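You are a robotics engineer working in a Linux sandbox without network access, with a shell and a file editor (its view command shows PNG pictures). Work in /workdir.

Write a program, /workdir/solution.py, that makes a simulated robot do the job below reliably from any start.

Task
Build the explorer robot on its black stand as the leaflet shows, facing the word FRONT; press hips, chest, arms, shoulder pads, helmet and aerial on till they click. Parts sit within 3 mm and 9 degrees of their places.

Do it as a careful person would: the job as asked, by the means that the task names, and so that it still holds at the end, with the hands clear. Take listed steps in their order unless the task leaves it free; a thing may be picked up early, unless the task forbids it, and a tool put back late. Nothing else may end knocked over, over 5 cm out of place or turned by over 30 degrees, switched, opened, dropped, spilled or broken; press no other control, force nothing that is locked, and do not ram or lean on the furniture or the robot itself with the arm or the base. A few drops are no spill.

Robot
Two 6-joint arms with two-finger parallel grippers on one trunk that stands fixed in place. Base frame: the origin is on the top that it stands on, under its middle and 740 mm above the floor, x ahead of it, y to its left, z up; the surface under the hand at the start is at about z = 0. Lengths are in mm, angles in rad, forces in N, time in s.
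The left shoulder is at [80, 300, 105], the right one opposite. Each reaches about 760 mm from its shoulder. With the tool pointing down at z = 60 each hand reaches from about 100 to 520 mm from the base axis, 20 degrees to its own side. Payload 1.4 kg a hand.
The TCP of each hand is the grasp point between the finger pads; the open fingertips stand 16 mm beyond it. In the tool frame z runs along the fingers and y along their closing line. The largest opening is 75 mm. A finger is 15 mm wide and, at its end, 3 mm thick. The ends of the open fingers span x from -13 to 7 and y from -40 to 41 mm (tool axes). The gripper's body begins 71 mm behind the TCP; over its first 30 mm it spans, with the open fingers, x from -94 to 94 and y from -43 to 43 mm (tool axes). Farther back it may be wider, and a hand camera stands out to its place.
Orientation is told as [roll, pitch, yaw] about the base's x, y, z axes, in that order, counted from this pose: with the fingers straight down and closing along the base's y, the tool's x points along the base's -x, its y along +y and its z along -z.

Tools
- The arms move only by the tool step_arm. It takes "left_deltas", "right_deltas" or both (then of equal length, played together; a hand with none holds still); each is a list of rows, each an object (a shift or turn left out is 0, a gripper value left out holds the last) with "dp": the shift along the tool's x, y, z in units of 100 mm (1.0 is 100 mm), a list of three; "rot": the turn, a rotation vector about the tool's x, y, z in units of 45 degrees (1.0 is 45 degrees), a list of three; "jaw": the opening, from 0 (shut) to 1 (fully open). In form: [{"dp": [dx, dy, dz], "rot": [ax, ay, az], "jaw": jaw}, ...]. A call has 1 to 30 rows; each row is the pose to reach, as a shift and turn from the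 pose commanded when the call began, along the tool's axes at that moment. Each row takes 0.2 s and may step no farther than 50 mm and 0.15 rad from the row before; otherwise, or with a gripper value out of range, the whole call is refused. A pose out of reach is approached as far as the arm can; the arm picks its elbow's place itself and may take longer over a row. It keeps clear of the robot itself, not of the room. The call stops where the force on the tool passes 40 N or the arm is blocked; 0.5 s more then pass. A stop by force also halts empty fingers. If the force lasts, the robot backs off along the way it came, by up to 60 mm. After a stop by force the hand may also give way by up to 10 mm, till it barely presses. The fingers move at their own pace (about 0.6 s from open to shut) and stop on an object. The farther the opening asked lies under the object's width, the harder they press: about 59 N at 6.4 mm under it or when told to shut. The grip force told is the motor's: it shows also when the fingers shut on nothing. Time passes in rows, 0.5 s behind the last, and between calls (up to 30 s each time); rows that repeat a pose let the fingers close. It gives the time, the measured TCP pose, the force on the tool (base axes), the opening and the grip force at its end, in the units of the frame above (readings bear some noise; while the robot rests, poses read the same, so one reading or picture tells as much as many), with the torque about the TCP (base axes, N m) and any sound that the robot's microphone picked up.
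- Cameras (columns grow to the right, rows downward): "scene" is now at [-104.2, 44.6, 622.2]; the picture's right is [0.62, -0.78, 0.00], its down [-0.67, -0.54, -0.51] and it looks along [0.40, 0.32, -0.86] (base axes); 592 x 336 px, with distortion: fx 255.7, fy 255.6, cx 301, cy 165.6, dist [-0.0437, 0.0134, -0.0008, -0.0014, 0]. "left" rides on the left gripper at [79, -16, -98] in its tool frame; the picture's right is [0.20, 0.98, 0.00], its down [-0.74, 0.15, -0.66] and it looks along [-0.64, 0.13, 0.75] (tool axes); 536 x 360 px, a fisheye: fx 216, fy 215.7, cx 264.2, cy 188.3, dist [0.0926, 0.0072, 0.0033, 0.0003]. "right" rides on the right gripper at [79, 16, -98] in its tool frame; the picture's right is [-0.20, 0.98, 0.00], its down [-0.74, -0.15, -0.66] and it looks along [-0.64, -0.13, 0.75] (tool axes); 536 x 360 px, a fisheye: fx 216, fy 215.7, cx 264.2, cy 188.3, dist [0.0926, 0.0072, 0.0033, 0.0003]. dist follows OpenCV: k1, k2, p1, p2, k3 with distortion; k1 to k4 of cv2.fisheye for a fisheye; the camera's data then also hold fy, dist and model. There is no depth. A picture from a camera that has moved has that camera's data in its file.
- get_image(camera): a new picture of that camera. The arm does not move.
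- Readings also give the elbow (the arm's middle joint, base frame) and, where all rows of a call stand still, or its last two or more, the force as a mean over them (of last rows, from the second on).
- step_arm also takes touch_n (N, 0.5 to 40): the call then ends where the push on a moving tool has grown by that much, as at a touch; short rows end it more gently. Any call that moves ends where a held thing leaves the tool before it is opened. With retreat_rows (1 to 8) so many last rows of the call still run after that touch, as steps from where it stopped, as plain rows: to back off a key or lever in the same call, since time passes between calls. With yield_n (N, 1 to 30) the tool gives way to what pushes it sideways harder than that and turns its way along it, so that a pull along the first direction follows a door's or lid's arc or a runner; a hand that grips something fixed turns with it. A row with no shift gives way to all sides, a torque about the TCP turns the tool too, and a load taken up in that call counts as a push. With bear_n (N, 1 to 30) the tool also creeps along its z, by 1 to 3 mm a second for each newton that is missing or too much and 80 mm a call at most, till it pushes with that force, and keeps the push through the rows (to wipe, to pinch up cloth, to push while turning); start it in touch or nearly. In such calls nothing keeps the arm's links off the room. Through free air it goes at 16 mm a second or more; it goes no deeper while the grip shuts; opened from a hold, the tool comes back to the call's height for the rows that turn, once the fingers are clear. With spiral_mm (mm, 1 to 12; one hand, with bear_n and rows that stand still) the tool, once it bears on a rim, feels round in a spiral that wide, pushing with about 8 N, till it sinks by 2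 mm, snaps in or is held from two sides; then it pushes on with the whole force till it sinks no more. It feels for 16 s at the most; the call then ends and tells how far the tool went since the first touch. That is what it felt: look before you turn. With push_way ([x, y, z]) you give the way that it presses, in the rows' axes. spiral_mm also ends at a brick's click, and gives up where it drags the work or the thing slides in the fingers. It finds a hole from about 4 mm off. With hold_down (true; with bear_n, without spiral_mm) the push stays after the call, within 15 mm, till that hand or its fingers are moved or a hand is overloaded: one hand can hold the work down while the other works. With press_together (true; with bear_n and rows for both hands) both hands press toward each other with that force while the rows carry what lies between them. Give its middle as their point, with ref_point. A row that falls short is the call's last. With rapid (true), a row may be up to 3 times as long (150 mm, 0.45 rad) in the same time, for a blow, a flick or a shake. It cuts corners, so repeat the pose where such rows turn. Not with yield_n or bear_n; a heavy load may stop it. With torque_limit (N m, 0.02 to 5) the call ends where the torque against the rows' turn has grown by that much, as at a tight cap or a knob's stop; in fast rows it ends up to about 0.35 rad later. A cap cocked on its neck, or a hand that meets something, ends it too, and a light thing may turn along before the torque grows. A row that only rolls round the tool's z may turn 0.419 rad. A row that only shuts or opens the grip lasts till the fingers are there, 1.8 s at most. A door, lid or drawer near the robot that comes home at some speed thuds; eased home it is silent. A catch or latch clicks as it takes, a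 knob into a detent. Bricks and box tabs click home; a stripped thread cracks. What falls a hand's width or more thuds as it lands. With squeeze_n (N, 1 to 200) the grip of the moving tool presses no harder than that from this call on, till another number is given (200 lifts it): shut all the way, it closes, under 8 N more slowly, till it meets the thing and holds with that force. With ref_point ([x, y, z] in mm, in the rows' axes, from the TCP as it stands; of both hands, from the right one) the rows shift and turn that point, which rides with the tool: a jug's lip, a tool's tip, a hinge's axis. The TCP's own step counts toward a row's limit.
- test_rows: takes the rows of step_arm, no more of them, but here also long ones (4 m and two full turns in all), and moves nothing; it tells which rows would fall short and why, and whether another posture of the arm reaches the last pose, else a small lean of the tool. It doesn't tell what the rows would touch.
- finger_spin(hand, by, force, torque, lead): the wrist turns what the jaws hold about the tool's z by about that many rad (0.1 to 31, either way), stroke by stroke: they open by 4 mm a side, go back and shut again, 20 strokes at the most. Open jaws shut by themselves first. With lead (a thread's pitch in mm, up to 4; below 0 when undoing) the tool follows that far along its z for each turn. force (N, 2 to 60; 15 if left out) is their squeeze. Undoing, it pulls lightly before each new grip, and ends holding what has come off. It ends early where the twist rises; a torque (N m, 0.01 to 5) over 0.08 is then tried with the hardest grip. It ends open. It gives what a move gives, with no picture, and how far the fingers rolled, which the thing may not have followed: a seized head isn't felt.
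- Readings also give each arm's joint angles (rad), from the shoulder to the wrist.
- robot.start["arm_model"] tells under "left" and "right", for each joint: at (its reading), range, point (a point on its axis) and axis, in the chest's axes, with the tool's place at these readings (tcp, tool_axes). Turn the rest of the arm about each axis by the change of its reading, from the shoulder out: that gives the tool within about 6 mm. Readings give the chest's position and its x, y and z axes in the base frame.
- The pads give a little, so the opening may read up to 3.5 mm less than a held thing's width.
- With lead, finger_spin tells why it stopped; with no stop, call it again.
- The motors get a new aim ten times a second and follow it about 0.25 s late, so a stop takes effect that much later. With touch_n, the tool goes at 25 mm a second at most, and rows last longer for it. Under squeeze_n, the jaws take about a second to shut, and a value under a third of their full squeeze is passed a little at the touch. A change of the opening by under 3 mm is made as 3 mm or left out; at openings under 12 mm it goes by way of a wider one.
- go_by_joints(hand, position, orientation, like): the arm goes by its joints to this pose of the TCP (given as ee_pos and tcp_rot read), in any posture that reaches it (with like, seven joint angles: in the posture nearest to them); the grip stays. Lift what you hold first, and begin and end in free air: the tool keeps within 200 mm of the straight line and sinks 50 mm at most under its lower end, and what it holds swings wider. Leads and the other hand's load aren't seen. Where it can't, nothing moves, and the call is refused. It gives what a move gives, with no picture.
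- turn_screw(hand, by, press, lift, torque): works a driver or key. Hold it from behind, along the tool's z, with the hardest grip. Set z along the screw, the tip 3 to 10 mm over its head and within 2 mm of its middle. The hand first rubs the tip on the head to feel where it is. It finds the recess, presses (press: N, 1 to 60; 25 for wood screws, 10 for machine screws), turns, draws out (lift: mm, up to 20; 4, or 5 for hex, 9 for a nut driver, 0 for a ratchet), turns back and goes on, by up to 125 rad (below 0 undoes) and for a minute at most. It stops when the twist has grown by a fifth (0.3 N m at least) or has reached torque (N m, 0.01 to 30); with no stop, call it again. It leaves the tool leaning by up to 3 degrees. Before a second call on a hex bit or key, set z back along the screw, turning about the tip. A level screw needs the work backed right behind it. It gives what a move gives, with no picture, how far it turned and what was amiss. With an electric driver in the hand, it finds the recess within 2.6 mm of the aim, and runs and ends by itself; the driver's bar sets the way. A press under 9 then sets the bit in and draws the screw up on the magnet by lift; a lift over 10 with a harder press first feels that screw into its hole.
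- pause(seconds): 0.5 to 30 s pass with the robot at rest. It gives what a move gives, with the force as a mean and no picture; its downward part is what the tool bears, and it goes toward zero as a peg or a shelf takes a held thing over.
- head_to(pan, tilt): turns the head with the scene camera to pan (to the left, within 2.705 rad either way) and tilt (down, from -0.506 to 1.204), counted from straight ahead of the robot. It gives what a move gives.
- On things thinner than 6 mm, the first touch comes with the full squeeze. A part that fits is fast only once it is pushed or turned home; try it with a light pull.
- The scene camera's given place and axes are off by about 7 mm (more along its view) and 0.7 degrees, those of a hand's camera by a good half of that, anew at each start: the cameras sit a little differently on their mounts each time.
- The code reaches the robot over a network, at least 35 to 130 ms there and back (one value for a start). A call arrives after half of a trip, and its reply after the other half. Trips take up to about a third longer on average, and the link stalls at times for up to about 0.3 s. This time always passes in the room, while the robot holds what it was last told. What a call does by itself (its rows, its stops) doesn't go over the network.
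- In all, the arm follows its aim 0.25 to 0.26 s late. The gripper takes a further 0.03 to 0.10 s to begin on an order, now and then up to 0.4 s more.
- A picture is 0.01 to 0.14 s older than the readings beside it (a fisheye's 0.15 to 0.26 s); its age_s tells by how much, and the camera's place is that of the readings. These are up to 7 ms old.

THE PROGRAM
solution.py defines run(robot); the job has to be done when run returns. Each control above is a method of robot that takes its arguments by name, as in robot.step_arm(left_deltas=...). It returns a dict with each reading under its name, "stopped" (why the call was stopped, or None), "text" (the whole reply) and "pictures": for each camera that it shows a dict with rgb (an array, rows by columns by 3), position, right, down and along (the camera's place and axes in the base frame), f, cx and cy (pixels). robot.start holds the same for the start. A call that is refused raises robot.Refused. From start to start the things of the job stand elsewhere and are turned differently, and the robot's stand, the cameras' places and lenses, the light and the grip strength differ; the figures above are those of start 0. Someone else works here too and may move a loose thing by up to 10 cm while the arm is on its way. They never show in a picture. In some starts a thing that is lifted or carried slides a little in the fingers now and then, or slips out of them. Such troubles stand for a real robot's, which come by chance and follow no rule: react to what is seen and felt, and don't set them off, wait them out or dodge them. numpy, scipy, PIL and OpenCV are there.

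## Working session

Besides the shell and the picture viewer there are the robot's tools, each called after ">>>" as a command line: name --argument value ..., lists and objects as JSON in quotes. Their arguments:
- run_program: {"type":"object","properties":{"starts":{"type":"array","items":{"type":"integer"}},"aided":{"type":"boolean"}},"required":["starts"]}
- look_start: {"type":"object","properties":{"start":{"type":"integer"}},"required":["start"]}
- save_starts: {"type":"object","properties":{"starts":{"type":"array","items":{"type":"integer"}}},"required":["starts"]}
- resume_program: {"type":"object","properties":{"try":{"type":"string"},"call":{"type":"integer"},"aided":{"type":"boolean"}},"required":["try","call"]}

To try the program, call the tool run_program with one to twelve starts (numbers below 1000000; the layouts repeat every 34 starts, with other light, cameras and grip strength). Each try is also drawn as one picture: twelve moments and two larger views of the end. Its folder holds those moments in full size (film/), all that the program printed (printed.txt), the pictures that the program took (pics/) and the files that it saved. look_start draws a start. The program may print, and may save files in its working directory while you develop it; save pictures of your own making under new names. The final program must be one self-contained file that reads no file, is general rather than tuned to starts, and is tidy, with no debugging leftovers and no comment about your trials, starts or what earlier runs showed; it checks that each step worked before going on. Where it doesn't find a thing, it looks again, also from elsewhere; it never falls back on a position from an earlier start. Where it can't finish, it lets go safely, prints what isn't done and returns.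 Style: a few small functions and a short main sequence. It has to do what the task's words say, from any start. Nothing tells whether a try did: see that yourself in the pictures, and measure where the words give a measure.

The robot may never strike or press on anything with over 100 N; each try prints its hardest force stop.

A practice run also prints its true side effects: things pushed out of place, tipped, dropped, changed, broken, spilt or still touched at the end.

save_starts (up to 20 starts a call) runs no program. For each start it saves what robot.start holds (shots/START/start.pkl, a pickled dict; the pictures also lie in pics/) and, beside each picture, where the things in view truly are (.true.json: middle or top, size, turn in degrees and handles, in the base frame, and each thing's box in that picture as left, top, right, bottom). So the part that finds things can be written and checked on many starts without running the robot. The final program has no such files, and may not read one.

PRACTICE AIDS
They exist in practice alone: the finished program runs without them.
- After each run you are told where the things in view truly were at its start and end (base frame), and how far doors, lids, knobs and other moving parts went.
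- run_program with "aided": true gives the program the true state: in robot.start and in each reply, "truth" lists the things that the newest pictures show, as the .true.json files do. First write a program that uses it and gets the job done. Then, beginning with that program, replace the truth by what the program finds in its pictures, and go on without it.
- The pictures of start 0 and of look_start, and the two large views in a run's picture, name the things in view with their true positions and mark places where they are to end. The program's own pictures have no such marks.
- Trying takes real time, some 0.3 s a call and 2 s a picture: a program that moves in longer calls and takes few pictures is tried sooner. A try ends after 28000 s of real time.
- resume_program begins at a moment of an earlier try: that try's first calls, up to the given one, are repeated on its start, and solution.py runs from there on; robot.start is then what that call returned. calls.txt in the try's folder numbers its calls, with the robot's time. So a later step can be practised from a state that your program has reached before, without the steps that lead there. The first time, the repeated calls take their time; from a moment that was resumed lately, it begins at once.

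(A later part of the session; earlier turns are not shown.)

```bash
cd /workdir; cat fit.py parts.py scene.py
```

```text
from shapes import *

class Outline:
    """Points on the edges of a shape that a picture can show, each with the paints expected on its two sides."""

    def __init__(self, shape, T, pic, others=(), spacing=3.0):
        eye = pic.pose[:3, 3]; self.pic = pic; shape = pic.own or shape
        facing = shape.planes @ (inv(T) @ pic.pose[:, 3]) > 0
        a, b, f, g = shape.edges.T
        sharp = np.einsum("ij,ij->i", shape.planes[f, :3], shape.planes[g, :3]) < .9
        a, b, f, g = shape.edges[(facing[f] != facing[g]) | (facing[f] & sharp)].T
        corners = pic.project(apply(T, shape.points))
        count = np.minimum(np.linalg.norm(corners[a] - corners[b], axis=1) / spacing + .65, 60).astype(int)
        part = (np.arange(count.sum()) - np.repeat(np.cumsum(count) - count, count) + .5) / np.repeat(count, count)
        a, b, f = (np.repeat(v, count) for v in (a, b, f))
        P = apply(T, shape.points[a] + (shape.points[b] - shape.points[a]) * part[:, None])
        along = unit(shape.points[b] - shape.points[a]) @ T[:3, :3].T
        ray, far = unit(P - eye), np.linalg.norm(P - eye, axis=1)
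        side = unit(np.cross(ray, along) + 1e-9)
        rays = unit(np.vstack([ray - side * .002, ray + side * .002]))
        reach, face = shape.cast(T, eye, rays)
        paint, own = np.where(reach < np.inf, shape.paint[face], ANY), reach < np.inf
        for other, U in [*others, *pic.blockers]:
            d, k = other.cast(U, eye, rays)
            paint, own, reach = np.where(d < reach, other.paint[k], paint), own & (reach <= d), np.minimum(d, reach)
        reach, face, paint, own = (v.reshape(2, -1) for v in (reach, face, paint, own))
        mine = own & (shape.solid[face] == shape.solid[f])
        seen = mine.any(0) & (mine | (reach > far * .985)).all(0)
        flush = own.all(0) & (paint[0] == paint[1]) & ((shape.planes[face[0], :3] * shape.planes[face[1], :3]).sum(1) > .9)
        uv = pic.project(P)
        keep = seen & ~flush & pic.shows(uv)
        self.points, self.uv, self.paint, self.source = P[keep], uv[keep], paint[:, keep], (a[keep], b[keep], part[keep])
        step = pic.project(P + along * .1)[keep] - self.uv
        across = pic.project(P + side * .1)[keep] - self.uv
        self.normal = unit(step[:, ::-1] * [1, -1] + 1e-12)
        gain = (across * self.normal).sum(1) * 10
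        self.normal *= np.sign(gain)[:, None]
        self.slope = side[keep] * np.abs(gain)[:, None]
        self.weight = np.where(self.paint[0] == self.paint[1], .3, 1.0)

    def motion(self, pivot):
        """Pixels that each edge point moves across its edge for a shift, and a turn about pivot, of the shape."""
        return np.hstack([self.slope, np.cross(self.points - pivot, self.slope)])

    def profile(self, reach):
        """How well the picture shows each edge, and how steeply its colour changes, at half-pixel steps across it."""
        n = int(2 * reach); s = np.arange(-n - 5, n + 6) / 2
        uv = self.uv[:, None] + self.normal[:, None] * s[:, None]
        along = self.normal[:, None, ::-1] * [1, -1]
        c = sum(sample(self.pic.rgb, uv + k * along) for k in (-1, 0, 1)) / 3
        cut = lambda v, k: v[:, 5 + k:v.shape[1] - 5 + k]
        level = np.sqrt(cut(c, 0).sum(-1) + 30) * .8
        fine, wide = (np.linalg.norm(cut(c, k) - cut(c, -k), axis=-1) / level for k in (2, 5))
        peak = cut(np.pad(fine, ((0, 0), (5, 5)), "edge"), -2) + cut(np.pad(fine, ((0, 0), (5, 5)), "edge"), 2)
        strong = np.minimum(fine, wide) * np.clip(2 * fine / (peak + 1e-3), 0, 1.5) ** 2
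        score = strong / (strong + 1.5)
        if self.pic.tints is not None:
            tints = sample(self.pic.tints, uv)
            for k, way in ((0, -4), (1, 4)):
                mine, facing = self.paint[k, :, None], self.paint[1 - k, :, None]
                like = likeness(cut(tints, way), np.where(mine == ANY, facing, mine))
                score *= np.where(mine == ANY, 1 - .5 * like * (facing != ANY), np.minimum(.15 + 1.4 * like, 1))
        return score, fine * level

    def misses(self, reach):
        """Pixels from each edge point to the edge that the picture shows, and how far that can be trusted."""
        score, fine = self.profile(reach + .5)
        s = (np.arange(fine.shape[1]) - fine.shape[1] // 2) / 2
        l, m, r = fine[:, :-2], fine[:, 1:-1], fine[:, 2:]
        value = score[:, 1:-1] * (m >= l) * (m > r)
        i, k = np.arange(len(m)), (value / (1 + (s[1:-1] / reach) ** 2)).argmax(1)
        l, m, r = l[i, k], m[i, k], r[i, k]
        return s[1:-1][k] + np.clip((r - l) / (2 * m - l - r + 1e-6), -1, 1) / 4, value[i, k] * self.weight

def search(shape, T, pics, axes, spans, others=(), pivot=None, steps=7):
    """The best pose on a lattice about T; axes are the six-vectors of shift and turn along which it spans."""
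    pivot = apply(T, shape.middle) if pivot is None else pivot
    lattice = np.stack(np.meshgrid(*[np.linspace(-s, s, 2 * steps + 1) for s in spans]), -1).reshape(-1, len(spans)) @ axes
    total = np.zeros(len(lattice))
    for pic in pics:
        line = Outline(shape, T, pic, others, 4.0)
        if len(line.uv):
            offset = np.rint(2 * line.motion(pivot) @ lattice.T).astype(int)
            n = min(np.abs(offset).max() + 1, 120)
            score = line.profile(n / 2)[0]
            width = int(n / steps / 2) * 2 + 1
            score = cv2.blur(cv2.dilate(score, np.ones((1, width), np.uint8)), (width, 1))
            total += line.weight @ np.take_along_axis(score, np.clip(offset, -n, n) + n, 1)
    return moved(T, lattice[total.argmax()], pivot)

def refine(shape, T, pics, info, others=(), about=np.zeros(3), reaches=(3, 2, 1.5, 1.5)):
    """Fits the edges; info (6 by 6) ties the shape's point about, and its axes, to where they are.

    Gives the pose, the share of edges found and their number."""
    anchor = T @ pose(p=about)
    for reach in reaches:
        pivot = apply(T, about); J, e, w, full = [np.zeros((0, 6))], [[]], [[]], [[]]
        for pic in pics:
            line = Outline(shape, T, pic, others)
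            if len(line.uv):
                miss, trust = line.misses(reach)
                J.append(line.motion(pivot)); e.append(miss); w.append(trust); full.append(line.weight)
        J, e, w, full = (np.concatenate(v) for v in (J, e, w, full))
        d, off = np.zeros(6), difference(anchor, T @ pose(p=about))
        for scale in (reach / 2, reach / 3, reach / 3):
            W = w / (1 + ((e - J @ d) / scale) ** 2) ** 2
            d = np.linalg.solve(J.T * W @ J + info, J.T * W @ e + info @ off)
        T = moved(T, d, pivot)
    return T, float(W.sum() / (full.sum() + 3)), float(full.sum())

LEVEL = np.eye(6)[[0, 1, 5]]
STANDING = np.diag([1e-2, 1e-2, 1e4, 1e7, 1e7, 3.0])
LEANING = np.diag([1e-2, 1e-2, 3, 300, 300, 3.0])
from fit import *

RACK_FLOOR = 4.0
SLANT = [unit(X + Y), unit(X - Y)]

class Kind:
    """A sort of part: its shape, and where it can be gripped as (point, closing axis, width, drawback)."""

    def __init__(self, name, solids, grips=(), turns=1, mouth=0, lean=0):
        self.name, self.shape, self.grips, self.turns = name, Shape(*solids), grips, turns
        self.mouth, self.round = np.array([0, 0, mouth]), turns > 4
        self.lean = moved(np.eye(4), np.r_[0, 0, 0, 0, lean, 0], self.mouth)
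        self.spins = [pose(rz(2 * np.pi * k / turns)) for k in range(turns)]
        self.paints = np.setdiff1d(self.shape.paint, [HOLE])

    @cached_property
    def inside(self):
        """Points that fill the part."""
        points = np.random.default_rng(0).uniform(self.shape.low, self.shape.high, (20000, 3))
        return points[self.shape.gap(np.eye(4), points) < 0]

    @cached_property
    def rests(self):
        """The poses in which it can lie on the table, each with how far it may tip from there."""
        shape, found = self.shape, []
        centre = self.inside.mean(0) * ([0, 0, 1] if self.round else 1)
        for normal in ConvexHull(shape.points).equations[:, :3]:
            R = Rot.align_vectors([-Z], [normal])[0].as_matrix()
            points = (shape.points - centre) @ R.T
            height = -points[:, 2].min()
            foot = ConvexHull(points[points[:, 2] < .4 - height, :2], qhull_options="QJ")
            lean = -foot.equations[:, 2].max() / height
            if lean > .02:
                found.append((-lean, len(found), pose(R, (0, 0, height) - R @ centre * Z)))
        rests = []
        for lean, _, T in sorted(found):
            if all(T[2, :3] @ S[:3, :3] @ U[2, :3] < .965 for U, _ in rests for S in self.spins):
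                rests.append((T, -lean))
        return rests

class Thing:
    def __init__(self, kind, T):
        self.kind, self.shape, self.pose = kind, kind.shape, T

    @property
    def middle(self):
        return apply(self.pose, self.shape.middle)

    @property
    def upright(self):
        return self.pose[2, 2] > .97

    @property
    def freedom(self):
        """How firmly a fit is held to the thing's pose: one that lies, or stands in a hole, may lean."""
        return STANDING if self.upright and self.pose[2, 3] < 2 else LEANING

def socket(z, width):
    return "hole", block(z, z + .05, width, width)

def bore(z, width, **at):
    return "hole", rod(z, z + .05, width, **at)

def arm_kind(name, s):
    x = s * 18.2
    return Kind(name, [("white", block(63, 75, 17, 16.6, x=s * .5)), ("white", block(18, 75, 18, 18, 1.4, x=x)),
                       ("white", block(0, 18, 20, 45, 3.3, x=x, y=-11.5)), ("grey", block(0, 22, 20, 20, 2.6, x=x, y=-44)),
                       socket(75, 7.9), bore(22, 8.6, x=x, y=-44)],
                [((s * 6, 0, 68), Y, 18, 0), ((x, 0, 62), Y, 18, 1), ((s * 9.6, 0, 69), X, 35, 1), ((x, 0, 40), Y, 18, 4)], mouth=63, lean=-s * .06)

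BOOT = Kind("boot", [("purple", block(0, 8.8, 28, 44, 3, y=-4) + ring(16, 24, 26, 2.5, y=1)),
                     ("grey", block(0, 4.8, 22, 9.3, 2, y=-29.4) + ring(8.8, 22, 3.2, 1.5, y=-27.8)), socket(16, 10.3)],
            [((0, 0, 7), X, 28, 0), ((0, -8, 6), Y, 52, 8)])
KNEE = [(s * w / 2, y, z) for z, w, out in ((24, 9, -15), (33, 17.5, -20.6), (43.6, 12.4, -15.7)) for y in (out, -11.5) for s in (-1, 1)]
SHIN = Kind("shin", [("white", ring(0, 28, 29, 4) + ring(15.5, 28, 31, 4, y=1) + ring(44, 22.3, 23.4, 3.2)), ("purple", KNEE), socket(44, 10.3)],
            [((0, 0, 14), X, 28, 0), ((0, 1, 12), Y, 31, 6)])
THIGH = Kind("thigh", [("grey", ring(0, 22, 22, 4) + ring(18, 26, 26, 4) + ring(36, 22, 22, 4)), socket(36, 10.3)],
             [((0, 0, 18), X, 26, 0), ((0, 0, 18), Y, 26, 0)], 4)
HIPS = Kind("hips", [("white", block(0, 12, 68, 28, 4) + ring(20, 58.5, 26.4, 4)), ("white", peg(20, 50, 11.6, 2.5)),
                     ("orange", block(2, 16.5, 15.6, 6, y=-14.6))],
            [((0, -1.8, 10), Y, 31.6, 0), ((0, 0, 33), X, 11.6, 1), ((0, 0, 33), Y, 11.6, 1)])
WAIST = Kind("waist", [("black", ring(0, 30, 22, 4) + ring(8, 34, 26, 4) + ring(16, 30, 22, 4)), socket(16, 12.3)],
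             [((0, 0, 8), X, 34, 0), ((0, 0, 8), Y, 26, 0)], 2)
CHEST = Kind("chest", [("purple", ring(0, 45.5, 30, 4) + ring(26, 60, 36, 5, y=-1) + ring(46, 56, 30, 5)), ("grey", peg(46, 58, 9.6, 2.4)),
                       ("white", block(20, 35.5, 23.5, 6, y=-18.1)), ("grey", block(6, 12, 24, 28, y=30)), ("grey", peg(12, 24.5, 7.2, 2.5, y=32.3))]
             + [("grey", solid) for s in (-1, 1) for solid in (block(14, 30, 19, 20, x=s * 36.8), peg(30, 53.7, 7.1, 2.4, x=s * 39))],
             [((0, -2, 30), Y, 38, 0), ((0, 0, 53), X, 9.6, 3), ((0, 0, 53), Y, 9.6, 3), ((38, 0, 24), Y, 20, 6), ((-38, 0, 24), Y, 20, 6),
              ((0, 34, 9), X, 24, 6), ((0, 0, 5), X, 51, 8)])
RIGHT_ARM, LEFT_ARM = arm_kind("right arm", -1), arm_kind("left arm", 1)
PAD = Kind("shoulder pad", [("orange", block(0, 10, 20, 28, 3) + ring(16, 14.3, 18.5, 3))], [((0, 0, 7), X, 20, 0), ((0, 0, 7), Y, 28, 0)], 2)
BACKPACK = Kind("backpack", [("grey", block(0, 22, 59, 24, 4)), bore(22, 16.8, x=18), bore(22, 16.8, x=-18)],
                [((0, 0, 14), X, 59, 0), ((0, 0, 14), Y, 24, 0), ((0, 6, 16), X, 59, 1), ((0, -6, 16), X, 59, 1)], 2)
TANK = Kind("tank", [("blue", disc(0, 13.5) + rod(1.3, 36.2, 16) + disc(42.2, 9.2)), ("grey", rod(42.2, 46, 5))], [((0, 0, 32), X, 16, 0), ((0, 0, 23), Z, 46, 6)], 24)
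HELMET = Kind("helmet", [("white", ring(0, 24.3, 24.3, 4.3) + block(8, 23, 32, 30, 4.7) + ring(30, 22.4, 22.4, 4.4)), ("white", peg(30, 38.4, 6.1, 2)),
                         ("visor", block(11.2, 20, 22, 5, y=-14.6))],
              [((0, 0, 15), X, 32, 0), ((0, -1, 15), Y, 32, 0)] + [((0, 0, 15), axis, 37.2, 4) for axis in SLANT])
RODS = [[(s * x, y, z) for x, z in ((8.2, 7.6), (5.6, 10), (23.9, 24.8), (21.3, 27.4)) for y in (-2.1, 2.1)] for s in (-1, 1)]
AERIAL = Kind("aerial", [("orange", block(0, 13.6, 16, 16, 2))] + [("orange", solid) for solid in RODS],
              [((0, 0, 8), Y, 16, 0), ((0, 0, 14.5), Y, 16, 1), ((0, 0, 2), X, 16, 4)], 2)
FLAG = Kind("flag", [("grey", rod(0, 88, 8)), ("green", [(x, y, z) for y in (-.5, .5) for x, z in ((4, 63), (4, 86), (32, 74.5))])],
            [((0, 0, 48), rz(a) @ X, 8, 0) for a in np.radians(range(0, 180, 15))])
LANTERN = Kind("lantern", [("black", rod(0, 26.7, 7.8)), ("yellow", rod(26.7, 44, 14)), ("yellow", disc(44, 14) + rod(52.4, 57, 22))],
               [((0, 0, 36), X, 14, 1), ((0, 0, 55), X, 22, 0)], 24)
STAND = Kind("stand", [("black", ring(0, 132, 96, 17, y=-4) + ring(16, 124.4, 88.4, 15, y=-4))] + [("grey", peg(16, 124.2, 9.5, 3, x=x)) for x in (-21, 21)])
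LEAFLET = Kind("leaflet", [("white", [(x, y, z) for x in (-210, 210) for y, z in ((-96, 0), (96, 0), (50, 265), (45, 265))])])
RACK = Kind("rack", [("black", block(0, 20, 28, 96, 3)), bore(20, 9.4, y=32), bore(20, 9.4, y=-32)], turns=2)

# The leaflet's steps: the part's kind, the step that carries it (None: the stand), its seat on that,
# how far above the seat it begins to engage, and whether it clicks.
STEPS = [(BOOT, None, (-21, 0, 16), 108, False), (BOOT, None, (21, 0, 16), 108, False),
         (SHIN, None, (-21, 0, 32), 92, False), (SHIN, None, (21, 0, 32), 92, False),
         (THIGH, None, (-21, 0, 76), 48, False), (THIGH, None, (21, 0, 76), 48, False),
         (HIPS, None, (0, 0, 112.5), 11.7, True), (WAIST, 6, (0, 0, 19.6), 30.4, False), (CHEST, 6, (0, 0, 36), 14, True),
         (RIGHT_ARM, 8, (-39, 0, -32), 22.7, True), (LEFT_ARM, 8, (39, 0, -32), 22.7, True),
         (PAD, 8, (-39, 0, 43), 10.7, True), (PAD, 8, (39, 0, 43), 10.7, True),
         (BACKPACK, 8, (0, 32.3, 12), 12.5, False), (TANK, 13, (-18, 0, 6), 16, False), (TANK, 13, (18, 0, 6), 16, False),
         (HELMET, 8, (0, 0, 46), 12, True), (AERIAL, 16, (0, 0, 30), 8.4, True),
         (FLAG, 9, (-18.2, -44, 4), 18, False), (LANTERN, 10, (18.2, -44, 4), 18, False)]
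from parts import *


def pixels_over(pic, shape, T, most=np.inf):
    """The pixels (about most of them at the most) that a shape covers: place, distance, face, and the area that each stands for."""
    corners = pic.project(apply(T, shape.dots))
    low, high = np.maximum(corners.min(0), 0), np.minimum(corners.max(0), np.array(pic.rgb.shape[1::-1]) - 1)
    step = max(1, np.sqrt(np.maximum(high - low, 0).prod() / most))
    uv = np.stack(np.meshgrid(*[np.arange(np.ceil(a), b, step) for a, b in zip(low, high)]), -1).reshape(-1, 2)
    reach, face = shape.cast(T, pic.pose[:3, 3], pic.rays(uv) @ pic.pose[:3, :3].T)
    hit = reach < np.inf
    return uv[hit], reach[hit], face[hit], step ** 2

class View:
    """A picture with what is known in it: for each pixel how far off the known thing is, and how well it or the table explains the tint."""

    def __init__(self, pic, known):
        self.pic = pic
        self.explained = np.maximum(likeness(pic.tints, MAT, 1), likeness(pic.tints, WOOD, 1))
        y, x = np.indices(self.explained.shape)
        self.depth = np.where(np.hypot(x - pic.centre[0], y - pic.centre[1]) > 1.2 * pic.focal[0], 0, 1e4).astype(np.float32)
        self.depth[[0, -1]] = self.depth[:, [0, -1]] = 0
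        for shape, T in [*pic.blockers, *known]:
            self.cover(shape, T)

    def cover(self, shape, T):
        uv, reach, face, _ = pixels_over(self.pic, shape, T)
        x, y = uv.astype(int).T
        front = reach < self.depth[y, x]
        x, y, face = x[front], y[front], face[front]
        self.explained[y, x] = likeness(self.pic.tints[y, x], shape.paint[face], shape.planes[face, :3] @ T[2, :3])
        depth = np.full_like(self.depth, 1e4)
        depth[y, x] = reach[front]
        self.depth = np.minimum(self.depth, cv2.erode(depth, np.ones((5, 5), np.uint8)))

    def index(self, uv):
        return tuple(np.clip(np.rint(uv[..., k]).astype(int), 0, self.depth.shape[1 - k] - 1) for k in (1, 0))

    def sees(self, points):
        """Whether nothing known hides the points, and their pixels."""
        at = self.index(self.pic.project(points))
        return self.depth[at] > np.linalg.norm(points - self.pic.pose[:3, 3], axis=-1), at

    def gain(self, shape, T, shifts=np.zeros((1, 3)), most=300):
        """For each shift of a shape: how many pixels' worth it explains that nothing else does, and how many of its pixels show."""
        uv, reach, face, area = pixels_over(self.pic, shape, T, most)
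        middle = apply(T, shape.middle)
        at = self.index(uv + (self.pic.project(middle + shifts) - self.pic.project(middle))[:, None])
        shown = (self.depth[at] > reach) * area
        like = likeness(self.pic.tints[at], shape.paint[face], shape.planes[face, :3] @ T[2, :3])
        return np.array([(shown * (like - self.explained[at])).sum(1), shown.sum(1)])

def slid(shape, T, views, span, steps=6, most=300):
    """The level shift of T, within span, that explains the views best: gain and pose."""
    shifts = np.array([(x, y, 0) for x in range(-steps, steps + 1) for y in range(-steps, steps + 1)]) * span / steps
    gain = sum(view.gain(shape, T, shifts, most)[0] for view in views)
    return gain.max(), pose(p=shifts[gain.argmax()]) @ T

def spun(T, angle, pivot):
    return moved(T, np.r_[0, 0, 0, 0, 0, angle], pivot)

def match(kinds, place, views, known, span, fallen):
    """The thing of one of these kinds that best explains the views about a place, and how well its pixels and edges agree."""
    rough = []
    for kind in kinds:
        for rest, _ in kind.rests if fallen else [(np.eye(4), 1)]:
            foot = apply(rest, kind.shape.dots)
            foot = foot[foot[:, 2] < 10].mean(0) * [1, 1, 0]
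            tries = [slid(kind.shape, pose(rz(yaw), place * [1, 1, 0]) @ pose(p=-foot) @ rest, views[:4], span, 5, 200)
                     for yaw in np.radians(np.arange(0, 360 / (kind.turns if rest[2, 2] > .99 else 1), 18))]
            rough += [(gain, T, kind) for k, (gain, T) in enumerate(tries) if gain >= max(tries[k - 1][0], tries[k + 1 - len(tries)][0])]
    fine = []
    for gain, T, kind in sorted(rough, key=lambda r: -r[0])[:5]:
        if gain > max(r[0] for r in rough) * .7 > 0:
            thing = Thing(kind, T)
            fine.append((*settle(thing, views, known, span / 4), len(fine), thing))
    if not fine:
        return None, 0
    thing = max(fine)[-1]
    return thing, settle_any_way(thing, views, known, 3)

def settle_any_way(thing, views, known, span):
    """Like settle, but also tries the quarter turns that would make the thing look different. Gives how well the best agrees."""
    count = 4 // min(thing.kind.turns, 4) if thing.upright else 1
    twins = [Thing(thing.kind, thing.pose @ pose(rz(k * np.pi / 2))) for k in range(count)]
    fits = np.array([settle(twin, views, known, span) for twin in twins])
    best = (fits[:, 0] * np.r_[1.02, np.ones(count - 1)]).argmax()
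    thing.pose = twins[best].pose
    return fits[best, 1]

def settle(thing, views, known, span):
    """Fits a thing that stands about where it is thought to. Gives its gain, and how well its pixels and edges agree."""
    shape, pics = thing.shape, [view.pic for view in views]
    T = max([slid(shape, spun(thing.pose, a, thing.middle), views, span, 4) for a in (-.14, 0, .14)], key=lambda r: r[0])[1]
    others = in_the_way(known, shape, T, pics)
    thing.pose, share, _ = refine(shape, search(shape, T, pics, LEVEL, (4, 4, .2), others, steps=4), pics, thing.freedom, others)
    gain, area = sum(view.gain(shape, thing.pose, most=1500)[:, 0] for view in views)
    return gain * (share + .3), gain / (area + 1) * share

def in_the_way(known, shape, T, pics):
    """Those of the known shapes that may hide this one in the pictures."""
    way = np.vstack([np.linspace(pic.pose[:3, 3], apply(T, shape.middle), 20) for pic in pics])
    return [(other, U) for other, U in known if other is not BODY and other.gap(U, way).min() < shape.radius]

class Scene:
    """Finds things in a set of posed pictures, one after the other, at the spots where no picture shows the table."""
    CELL = 3.0

    def __init__(self, pics, known):
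        self.known = list(known)
        self.views = [View(pic, known) for pic in pics]
        x, y = np.meshgrid(np.arange(0, 860, self.CELL), np.arange(-210, 860, self.CELL))
        self.cells = np.dstack([x, y, np.full_like(x, 6)])

    def add(self, thing):
        self.known.append((thing.shape, thing.pose))
        for view in self.views:
            view.cover(thing.shape, thing.pose)
        return thing

    def unexplained(self):
        """For each cell, how sure the pictures are that something unknown stands there."""
        sights = [(view, *view.sees(self.cells)) for view in self.views]
        filled = np.min([np.where(shown, 1 - view.explained[at], 1) for view, shown, at in sights], 0)
        return filled * (sum(shown for _, shown, _ in sights) > (len(sights) > 3))

    def spots(self, size, count):
        """The middles of unexplained patches of about this size, the clearest first."""
        known, untried = None, np.hypot(*(self.cells[..., :2] - [60, 300]).T).T < 800
        for _ in range(count):
            if known != len(self.known):
                known, filled = len(self.known), self.unexplained()
                clear = cv2.GaussianBlur(filled, (0, 0), size / 5 / self.CELL) - 1.5 * cv2.GaussianBlur(filled, (0, 0), (size + 25) / self.CELL)
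            if (clear * untried).max() < .15:
                return
            place = self.cells.reshape(-1, 3)[(clear * untried).argmax()]
            yield place
            if known == len(self.known):
                untried &= np.linalg.norm(self.cells - place, axis=-1) > 25

    def views_of(self, place):
        around = place + np.array([[0, 0, 0], [12, 0, 10], [-12, 0, 10], [0, 12, 10], [0, -12, 10]])
        worth = [view.sees(around)[0].mean() ** 2 / np.linalg.norm(view.pic.pose[:3, 3] - place) for view in self.views]
        return [self.views[k] for k in np.argsort(worth)[:-7:-1] if worth[k] > 0]

    def confirms(self, thing, things):
        """Whether the thing still stands about where it did; its pose is measured anew."""
        twin, views = Thing(thing.kind, thing.pose), self.views_of(thing.middle)
        others = [(t.shape, t.pose) for t in things if t is not thing]
        quality = settle(twin, views, others, 5)[1] if views else 1
        if DEBUG: print('    confirm', thing.kind.name, round(quality, 3))
        if quality > .07:
            thing.pose = twin.pose
        return quality > .07

    def find(self, kinds, size=22, tries=60, fallen=False):
        """Looks for one thing for each kind in the list; gives those that it finds."""
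        missing, found, doubtful = list(kinds), [], []
        for place in self.spots(size, tries if kinds else 0):
            views = self.views_of(place)
            tints = np.vstack([view.pic.tints[view.sees(place + [[0, 0, 0], [0, 0, 8]])[1]] for view in views])[:, None]
            likely = [kind for kind in dict.fromkeys(missing) if likeness(tints, kind.paints).max(1).mean() > .2]
            thing, quality = match(likely, place, views, self.known, size, fallen)
            if DEBUG: print('   ', place[:2], len(views), len(likely), thing and thing.kind.name, round(quality, 3))
            if quality > .09:
                missing.remove(thing.kind); found.append(self.add(thing))
            elif quality > .05:
                doubtful.append((thing, views))
            if not missing:
                return found
        for thing, views in doubtful:
            if thing.kind in missing and len(views) > min(2, len(self.views) - 1) and settle(thing, views, self.known, 4)[1] > .065:
                missing.remove(thing.kind); found.append(self.add(thing))
        return found

    def find_among(self, kind, poses):
        """Looks for a thing that can only have about one of these poses."""
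        views = self.views_of(np.mean([apply(T, kind.shape.middle) for T in poses], 0))
        thing = Thing(kind, max(poses, key=lambda T: slid(kind.shape, T, views, 2, 1, 600)[0]) if views else None)
        quality = settle(thing, views, self.known, 1)[1] if views else 0
        if DEBUG: print('   ', kind.name, round(quality, 3))
        return [self.add(thing)] if quality > .06 else []

    def find_leaflet(self, stand):
        """The leaflet stands behind the stand: its foot is the straight edge of a wide unexplained patch."""
        filled = self.unexplained().astype(np.float32)
        inside = [(x, -84, 0) for x in range(-200, 201, 20)]
        outside = [(x, -108, 0) for x in range(-220, 221, 20)] + [(x, y, 0) for x in (-228, 228) for y in (-92, -86)] * 2
        shifts = np.array([(x, y, 0) for x in range(-200, 201, 6) for y in range(140, 380, 5)])
        best = []
        for turn_by in np.radians(range(-16, 17, 2)):
            at = lambda points: apply(stand.pose, shifts[:, None] + np.array(points) @ rz(turn_by).T)[..., :2]
            level = lambda points: sample(filled, (at(points) - self.cells[0, 0, :2]) / self.CELL).mean(1)
            score = level(inside) - level(outside)
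            best.append((score.max(), turn_by, tuple(shifts[score.argmax()])))
        score, turn_by, shift = max(best)
        pics, T = [view.pic for view in self.views], stand.pose @ pose(rz(turn_by), shift)
        for span in (24, 8):
            T = search(LEAFLET.shape, T, pics, LEVEL @ np.kron(np.eye(2), T[:3, :3].T), (span, span / 2, span / 600), [(stand.shape, stand.pose)])
        T, share, _ = refine(LEAFLET.shape, T, pics, STANDING, [(stand.shape, stand.pose)])
        if DEBUG: print('leaflet', score, share)
        return [self.add(Thing(LEAFLET, T))] if score > .5 else []
DEBUG = False
```

```bash
cd /workdir; cat arm.py plan.py
```

```text
from scene import *

STIFFNESS = np.array([90, 90, 90, 10, 10, 10]) * 1e3
OPEN = 75.0

class Trouble(Exception):
    """A step went wrong in a way that calls for a fresh look."""

def friction(q):
    """How far each joint trails its command; it grows with the weight that the joint bears."""
    return np.array([.0035, .001, .002, .009, .009, .01]) + np.abs(weight_lever(q)) * [0, 4.6e-5, 4.4e-5, 7e-5, 7e-5, 0]

def between(A, B, step=8.0):
    """Poses on the straight way from A (left out) to B."""
    d = difference(B, A)
    n = int(max(np.linalg.norm(d[:3]) / step, np.linalg.norm(d[3:]) * 150 / step)) + 1
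    return [shifted(A, d * k / n) for k in range(1, n + 1)]

def raised(q, height):
    """Joint angles with the tool brought up to a height, leaning as it must."""
    goal = np.r_[fk(q)[:2, 3], height]
    for _ in range(12 if height > fk(q)[2, 3] else 0):
        J, e = jac(q), goal - fk(q)[:3, 3]
        free = np.diag(np.clip(np.minimum(q - LIMITS[:, 0], LIMITS[:, 1] - q) * 4 - .3, .01, 1))
        A = np.vstack([J[:3], J[3:] * 40]) @ free
        d = free @ np.linalg.solve(A.T @ A + 300 * np.eye(6), A.T @ np.r_[e * 40 / max(40, np.linalg.norm(e)), 0, 0, 0])
        q = np.clip(q + d, LIMITS[:, 0] + .05, LIMITS[:, 1] - .05)
    return q

class Arm:
    """The left arm: moves in joint space with its friction allowed for, and knows from the mat where it truly is."""

    def __init__(self, robot):
        self.robot, self.mat, self.fix = robot, None, np.eye(4)
        self.snaps, self.pops, self.shunned = 0, 0, []
        self.read(robot.start)
        self.cal = Calibration(inv(read_pose(robot.start)) @ Picture(robot.start["pictures"]["left"]).told)
        self.opening, self.side, self.sag = OPEN, np.zeros(6), np.array([0, 0, .005, -.002, 0, 0])
        self.take_over()

    def listen(self, reply):
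        """Counts the clicks of joints that go home, and the pops of those that come apart."""
        heard = reply.get("heard") or ""
        self.snaps, self.pops = self.snaps + heard.count("snap"), self.pops + heard.count("pop")
        return reply

    def read(self, reply):
        self.reply, self.q, self.width = self.listen(reply), ik(read_pose(reply)), reply["left_width"]
        if np.isnan(self.q).any():
            self.q = np.delete(reply["left_joint angles"], 2)

    def take_over(self):
        """Makes the present pose the commanded one, so that later rows count from a known pose."""
        self.aim = self.q.copy()
        T = fk(self.aim)
        self.read(self.robot.go_by_joints(hand="left", position=T[:3, 3].tolist(),
                                          orientation=Rot.from_matrix(T[:3, :3] @ DOWN).as_euler("xyz").tolist()))

    def send(self, aims, opening=None):
        """Commands joint angles, one row each."""
        rows = [self.aim]
        for aim in aims:
            aim, last = np.clip(aim, LIMITS[:, 0] + .003, LIMITS[:, 1] - .003), rows[-1]
            for n in range(1, 99):
                poses = [fk(last + (aim - last) * k / n) for k in range(n + 1)]
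                steps = np.array([difference(a, b) for a, b in zip(poses, poses[1:])])
                if np.linalg.norm(steps[:, :3], axis=1).max() < 48 and np.linalg.norm(steps[:, 3:], axis=1).max() < .145:
                    break
            rows += [last + (aim - last) * k / n for k in range(1, n + 1)]
        self.opening = self.opening if opening is None else float(np.clip(opening, 0, OPEN))
        for first in range(1, len(rows), 30):
            part = rows[first:first + 30]
            deltas = [inv(fk(self.aim)) @ fk(q) for q in part]
            self.read(self.robot.step_arm(left_deltas=[
                {"dp": (D[:3, 3] / 100).tolist(), "rot": (rotvec(D) * 4 / np.pi).tolist(), "jaw": self.opening / OPEN} for D in deltas]))
            self.aim = part[-1]
            why = self.reply["stopped"] or ("reach" in self.reply["text"] and "a pose was out of reach")
            if why:
                self.take_over()
                raise Trouble(why)

    def follow(self, path, opening=None, rest=2, driven=1):
        """Runs through joint angles, the command of each driven joint ahead of it by the friction."""
        aims, last = [], self.q
        for q in path:
            self.side = np.clip(self.side + (q - last) / .002, -1, 1)
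            aims.append(q + self.side * friction(q) * driven - self.sag); last = q
        self.send(aims + aims[-1:] * rest, opening)

    def tool(self, q=None):
        return self.fix @ self.cal.tool(self.q if q is None else q, self.side * .01)

    def joints(self, T):
        return self.cal.joints(inv(self.fix) @ T, self.side * .01)

    def slide(self, T, step=8.0, **how):
        """Moves the tool straight to T."""
        path = [self.joints(U) for U in between(self.tool(), T, step)]
        if min(margin(q) for q in path) <= 0:
            raise Trouble("a straight move is out of reach")
        self.follow(path, **how)

    def rise(self, height, step=8.0):
        """Lifts the tool straight up; where the arm cannot do so, it leans as it must."""
        T = lifted(self.tool(), height)
        if margin(self.joints(T)) > .02 and self.joints(T)[2] > .36:
            return self.slide(T, step)
        self.follow([raised(self.q, fk(self.q)[2, 3] + height * k / 4) for k in range(1, 5)])

    def slack(self):
        """The command under which every joint stays where it is, in the middle of its friction."""
        return self.q - self.sag

    def steer(self, point, shifts):
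        """Carries a point of the tool through small shifts, by the shoulder and two wrist joints alone."""
        driven = np.array([0, 1, 0, 1, 1, 0])
        J = self.cal.trunk()[:3, :3] @ jac(self.q, point)[:3] * driven
        self.follow(self.q + np.array(shifts) @ np.linalg.pinv(J).T, driven=driven)

    def outward(self):
        """The level direction from the arm's base to its hand."""
        return unit((self.tool()[:3, 3] - apply(self.cal.trunk(), BASE)) * [1, 1, 0])

    def push(self, base, point, force):
        """Commands the arm beyond base by as much as it takes to bear on a point with this force."""
        self.send([base + jac(self.q, point)[:3].T @ (force @ self.cal.trunk()[:3, :3]) / STIFFNESS] * 2)

    def jaw(self, opening):
        self.send([self.slack()] * 2, opening)

    def holds(self):
        return self.reply["left_gripper_force"] > 15 and self.width > self.opening + 1.5

    def snap(self):
        """A picture with the arm's state."""
        pic = Picture(self.listen(self.robot.get_image(camera="left"))["pictures"]["left"])
        pic.q, pic.push, pic.width, pic.grid = self.q, self.side * .01, self.width, None
        return pic

    def expect(self, pic):
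        return self.cal.camera(pic.q, self.cal.terms(pic.q, pic.push))[0]

    def set_pose(self, pic, C):
        pic.pose, pic.tool = C, C @ inv(self.cal.mount())
        pic.blockers = [(gripper(round(pic.width) + 1), pic.tool)]
        tint(pic, self.mat_colour)

    def calibrate(self, pics):
        """Learns the arm's errors from a round of pictures, the surest first. Gives those whose pose the grid told."""
        seed = max(pics, key=lambda pic: len(ridges(pic)[0]))
        self.mat = find_mat(seed, self.expect(seed))
        self.mat_colour = np.median(np.vstack([pic.rgb[matmask(pic) > 0] for pic in pics]), 0)
        left, done = list(pics), []
        while left:
            for pic in left:
                pic.grid = pic.grid or grid_pose(pic, self.expect(pic), self.mat)
            options = [(unwrap(self.cal, pic, self.mat), pic) for pic in left if pic.grid and (done or pic is seed)]
            options = [(lead, C, pic) for (C, misfit, lead), pic in options if misfit < 100]
            if not options:
                break
            _, C, pic = max(options, key=lambda o: o[0])
            pic.pose = C
            self.cal.learn(pic.q, pic.push, C, pic.grid[1])
            left.remove(pic); done.append(pic)
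        self.fit_fingers(pics)
        for pic in done:
            self.set_pose(pic, pic.pose)
        return done

    def look(self):
        """A picture whose pose is taken from the mat's grid where that shows, which also improves the calibration."""
        pic = self.snap()
        C = self.expect(pic)
        pic.grid = grid_pose(pic, C, self.mat)
        if pic.grid:
            U, misfit, lead = unwrap(self.cal, pic, self.mat)
            pic.info = misfit, lead
            if misfit < 150 and lead > 15:
                cov = pic.grid[1]
                C = shifted(U, cov @ np.linalg.solve(cov + 4 * NOISE, difference(C, U)))
                self.cal.learn(pic.q, pic.push, U, cov)
        self.set_pose(pic, C)
        self.fix = pic.tool @ inv(self.cal.tool(pic.q, pic.push))
        return pic

    def fit_fingers(self, pics):
        """Finds where the camera truly sits on the hand from the fingers in its pictures."""
        views = []
        for pic in pics:
            view = copy.copy(pic); view.pose, view.blockers, view.tints = self.cal.mount0, (), None
            view.own = Shape(*finger_solids(max(pic.width, .1), 4)); views.append(view)
        T = np.eye(4)
        for span in (12, 4):
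            T = search(views[0].own, T, views, np.eye(6)[:3], [span] * 3)
        T, share, _ = refine(views[0].own, T, views, np.diag([.01] * 3 + [3e5] * 3))
        self.cal.pin_mount(inv(T) @ self.cal.mount0)
        return share
from arm import *


def distance(a, A, b, B, far):
    """The gap between two shapes, told up to far."""
    if np.linalg.norm(apply(A, a.middle) - apply(B, b.middle)) > a.radius + b.radius + far:
        return far
    for one, T, two, U in ((a, A, b, B), (b, B, a, A)):
        dots = apply(inv(U) @ T, one.dots)
        dots = dots[((dots > two.low - far) & (dots < two.high + far)).all(1)]
        if len(dots):
            far = min(far, two.gap(np.eye(4), dots).min())
    return far

def clearance(arm, q, width, obstacles, held=None, far=8.0, floor=0.0):
    """How near the arm at these joint angles, and what it holds (shape, pose in the tool), come to the table and the obstacles."""
    T = arm.tool(q)
    balls, radii = links(q)
    balls = apply(arm.cal.trunk(), balls)
    bodies = [(gripper(round(width)), T), (WRIST, T)] + ([(held[0], T @ held[1])] if held else [])
    gap = min(far, *[apply(U, shape.points)[:, 2].min() + floor for shape, U in bodies])
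    for other, V in obstacles:
        if other is not BODY and (np.linalg.norm(balls - apply(V, other.middle), axis=1) - radii).min() < other.radius + far:
            gap = min(gap, (other.gap(V, balls) - radii).min())
        for shape, U in bodies:
            gap = min(gap, distance(shape, U, other, V, max(gap, 0)))
        if gap < 0:
            break
    return gap

def route(arm, goal, width, obstacles, held=None):
    """Corners of a free way in joint space from where the arm is to goal, or None."""
    ends = [(arm.tool(q), clearance(arm, q, width, obstacles, held, 20)) for q in (arm.q, goal)]

    def free(a, b):
        n = int(np.abs(b - a) @ [500, 500, 400, 250, 200, 120] / 25) + 1
        for k in np.random.default_rng(0).permutation(n) + .5:
            q = a + (b - a) * k / n
            need = min([20] + [gap - 3 + .15 * np.linalg.norm(difference(arm.tool(q), T) * [1, 1, 1, 100, 100, 100]) for T, gap in ends])
            if clearance(arm, q, width, obstacles, held, need + .1) < need:
                return False
        return True

    rng = np.random.default_rng(1)
    for attempt in range(60):
        height = (0, 90, 130, 180, 240, 300, 360)[attempt] if attempt < 7 else rng.uniform(100, 380)
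        way = [arm.q, raised(arm.q, height), raised(goal, height), goal]
        if attempt >= 7:
            via = (way[1] + way[2]) / 2 + rng.normal(0, .25, 6)
            way = [arm.q] + way[1:2] * rng.integers(2) + [np.clip(via, LIMITS[:, 0] + .1, LIMITS[:, 1] - .1)] + way[2:3] * rng.integers(2) + [goal]
        if all(free(a, b) for a, b in zip(way, way[1:])):
            for k in (len(way) - 2, 1):
                if 0 < k < len(way) - 1 and free(way[k - 1], way[k + 1]):
                    del way[k]
            return way[1:]

class Grasp:
    """The tool's pose in a part's frame."""

    def __init__(self, kind, G, width, drawback):
        self.kind, self.G, self.width, self.drawback = kind, G, width, drawback

    @cached_property
    def fits(self):
        """Whether the hand keeps clear of the rest of the part."""
        near = lambda shape: distance(shape, self.G, self.kind.shape, np.eye(4), 5)
        return near(gripper(round(self.width + 1))) > -.2 and near(gripper(round(self.width + 10))) > 2.5 and near(WRIST) > 4

@lru_cache(None)
def grasps(kind):
    found = []
    for point, axis, width, drawback in kind.grips:
        for y in (axis, -axis)[:1 if kind.round else 2]:
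            for lean in np.radians(range(0, 360, 4)):
                z = turn(y * lean) @ (X if y[2] else -Z)
                for depth, cost in ((3, 0), (8, 1), (11.5, 5)):
                    G = pose(np.array([np.cross(y, z), y, z]).T, point - z * depth)
                    rise = max(0, 2.5 - apply(G, gripper(20).points[:16])[:, 2].min())
                    rise *= rise < 12 and z[2] < -.2
                    found.append(Grasp(kind, lifted(G, rise), width, drawback + cost + rise / 5))
    return found

def comfort(arm, poses):
    """How awkward each of these tool poses is for the arm and its camera."""
    q, up = ik(inv(arm.cal.trunk()) @ poses) - arm.cal.x[:6], poses[:, 2]
    lowest = (up[:, :3] @ np.vstack([gripper(20).points[:16], WRIST.points[:8]]).T).min(1) + up[:, 3]
    lean, room = np.degrees(np.arctan2(-up[:, 0], -up[:, 2])), margin(q)
    cost = ((lean - 30) / 20) ** 2 + 6 * np.abs(up[:, 1]) + 3 * np.maximum(0, 1 - room / .3) + 3 * np.maximum(0, 2 - q[:, 2] / .4)
    cost += np.maximum(0, 55 - up @ LENS[:, 3]) / 10 + (q[:, 5] / 1.6) ** 2 + 2 * np.maximum(0, 2.5 - lowest)
    for T in arm.shunned:
        cost += 4 * np.exp(-(((poses - T) * [6, 6, 6, .03]) ** 2).sum((1, 2)) / 4)
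    return np.where((room > .06) & (q[:, 2] > .41) & (lowest > 0) & (up[:, 2] < -.2) & (np.abs(up[:, 1]) < .5) & (up[:, 0] < .8), cost, np.inf)

def way_out(arm, T, width, obstacles, need, length=40):
    """A pose to which the open hand can draw back straight from T, or None."""
    back = -T[:3, 2]
    for way in (back, unit(back + [0, 0, 1]), np.array([0, 0, 1.]), unit(back * [1, 1, .2])):
        end = pose(p=way * length) @ T
        path = [arm.joints(U) for U in between(T, end, 14)]
        if all(margin(q) > .04 and q[2] > .33 and clearance(arm, q, width, obstacles, far=need + .1, floor=2) > need for q in path):
            return end

def way_clear(arm, obstacles):
    """Joint angles a short way off, in the direction in which the hand gets clear of things best."""
    J = jac(arm.q) * np.array([1, 1, 1, 60, 60, 60])[:, None]
    ways = unit(np.random.default_rng(0).normal(size=(120, 6)) * [1, 1, 1, .3, .3, .3]) * 35
    ends = np.clip(arm.q + ways @ J @ np.linalg.inv(J.T @ J + 100 * np.eye(6)), LIMITS[:, 0] + .04, LIMITS[:, 1] - .04)
    return max(ends, key=lambda end: sum(clearance(arm, q, arm.width, obstacles, far=15) for q in np.linspace(arm.q, end, 5)[1:]))
```

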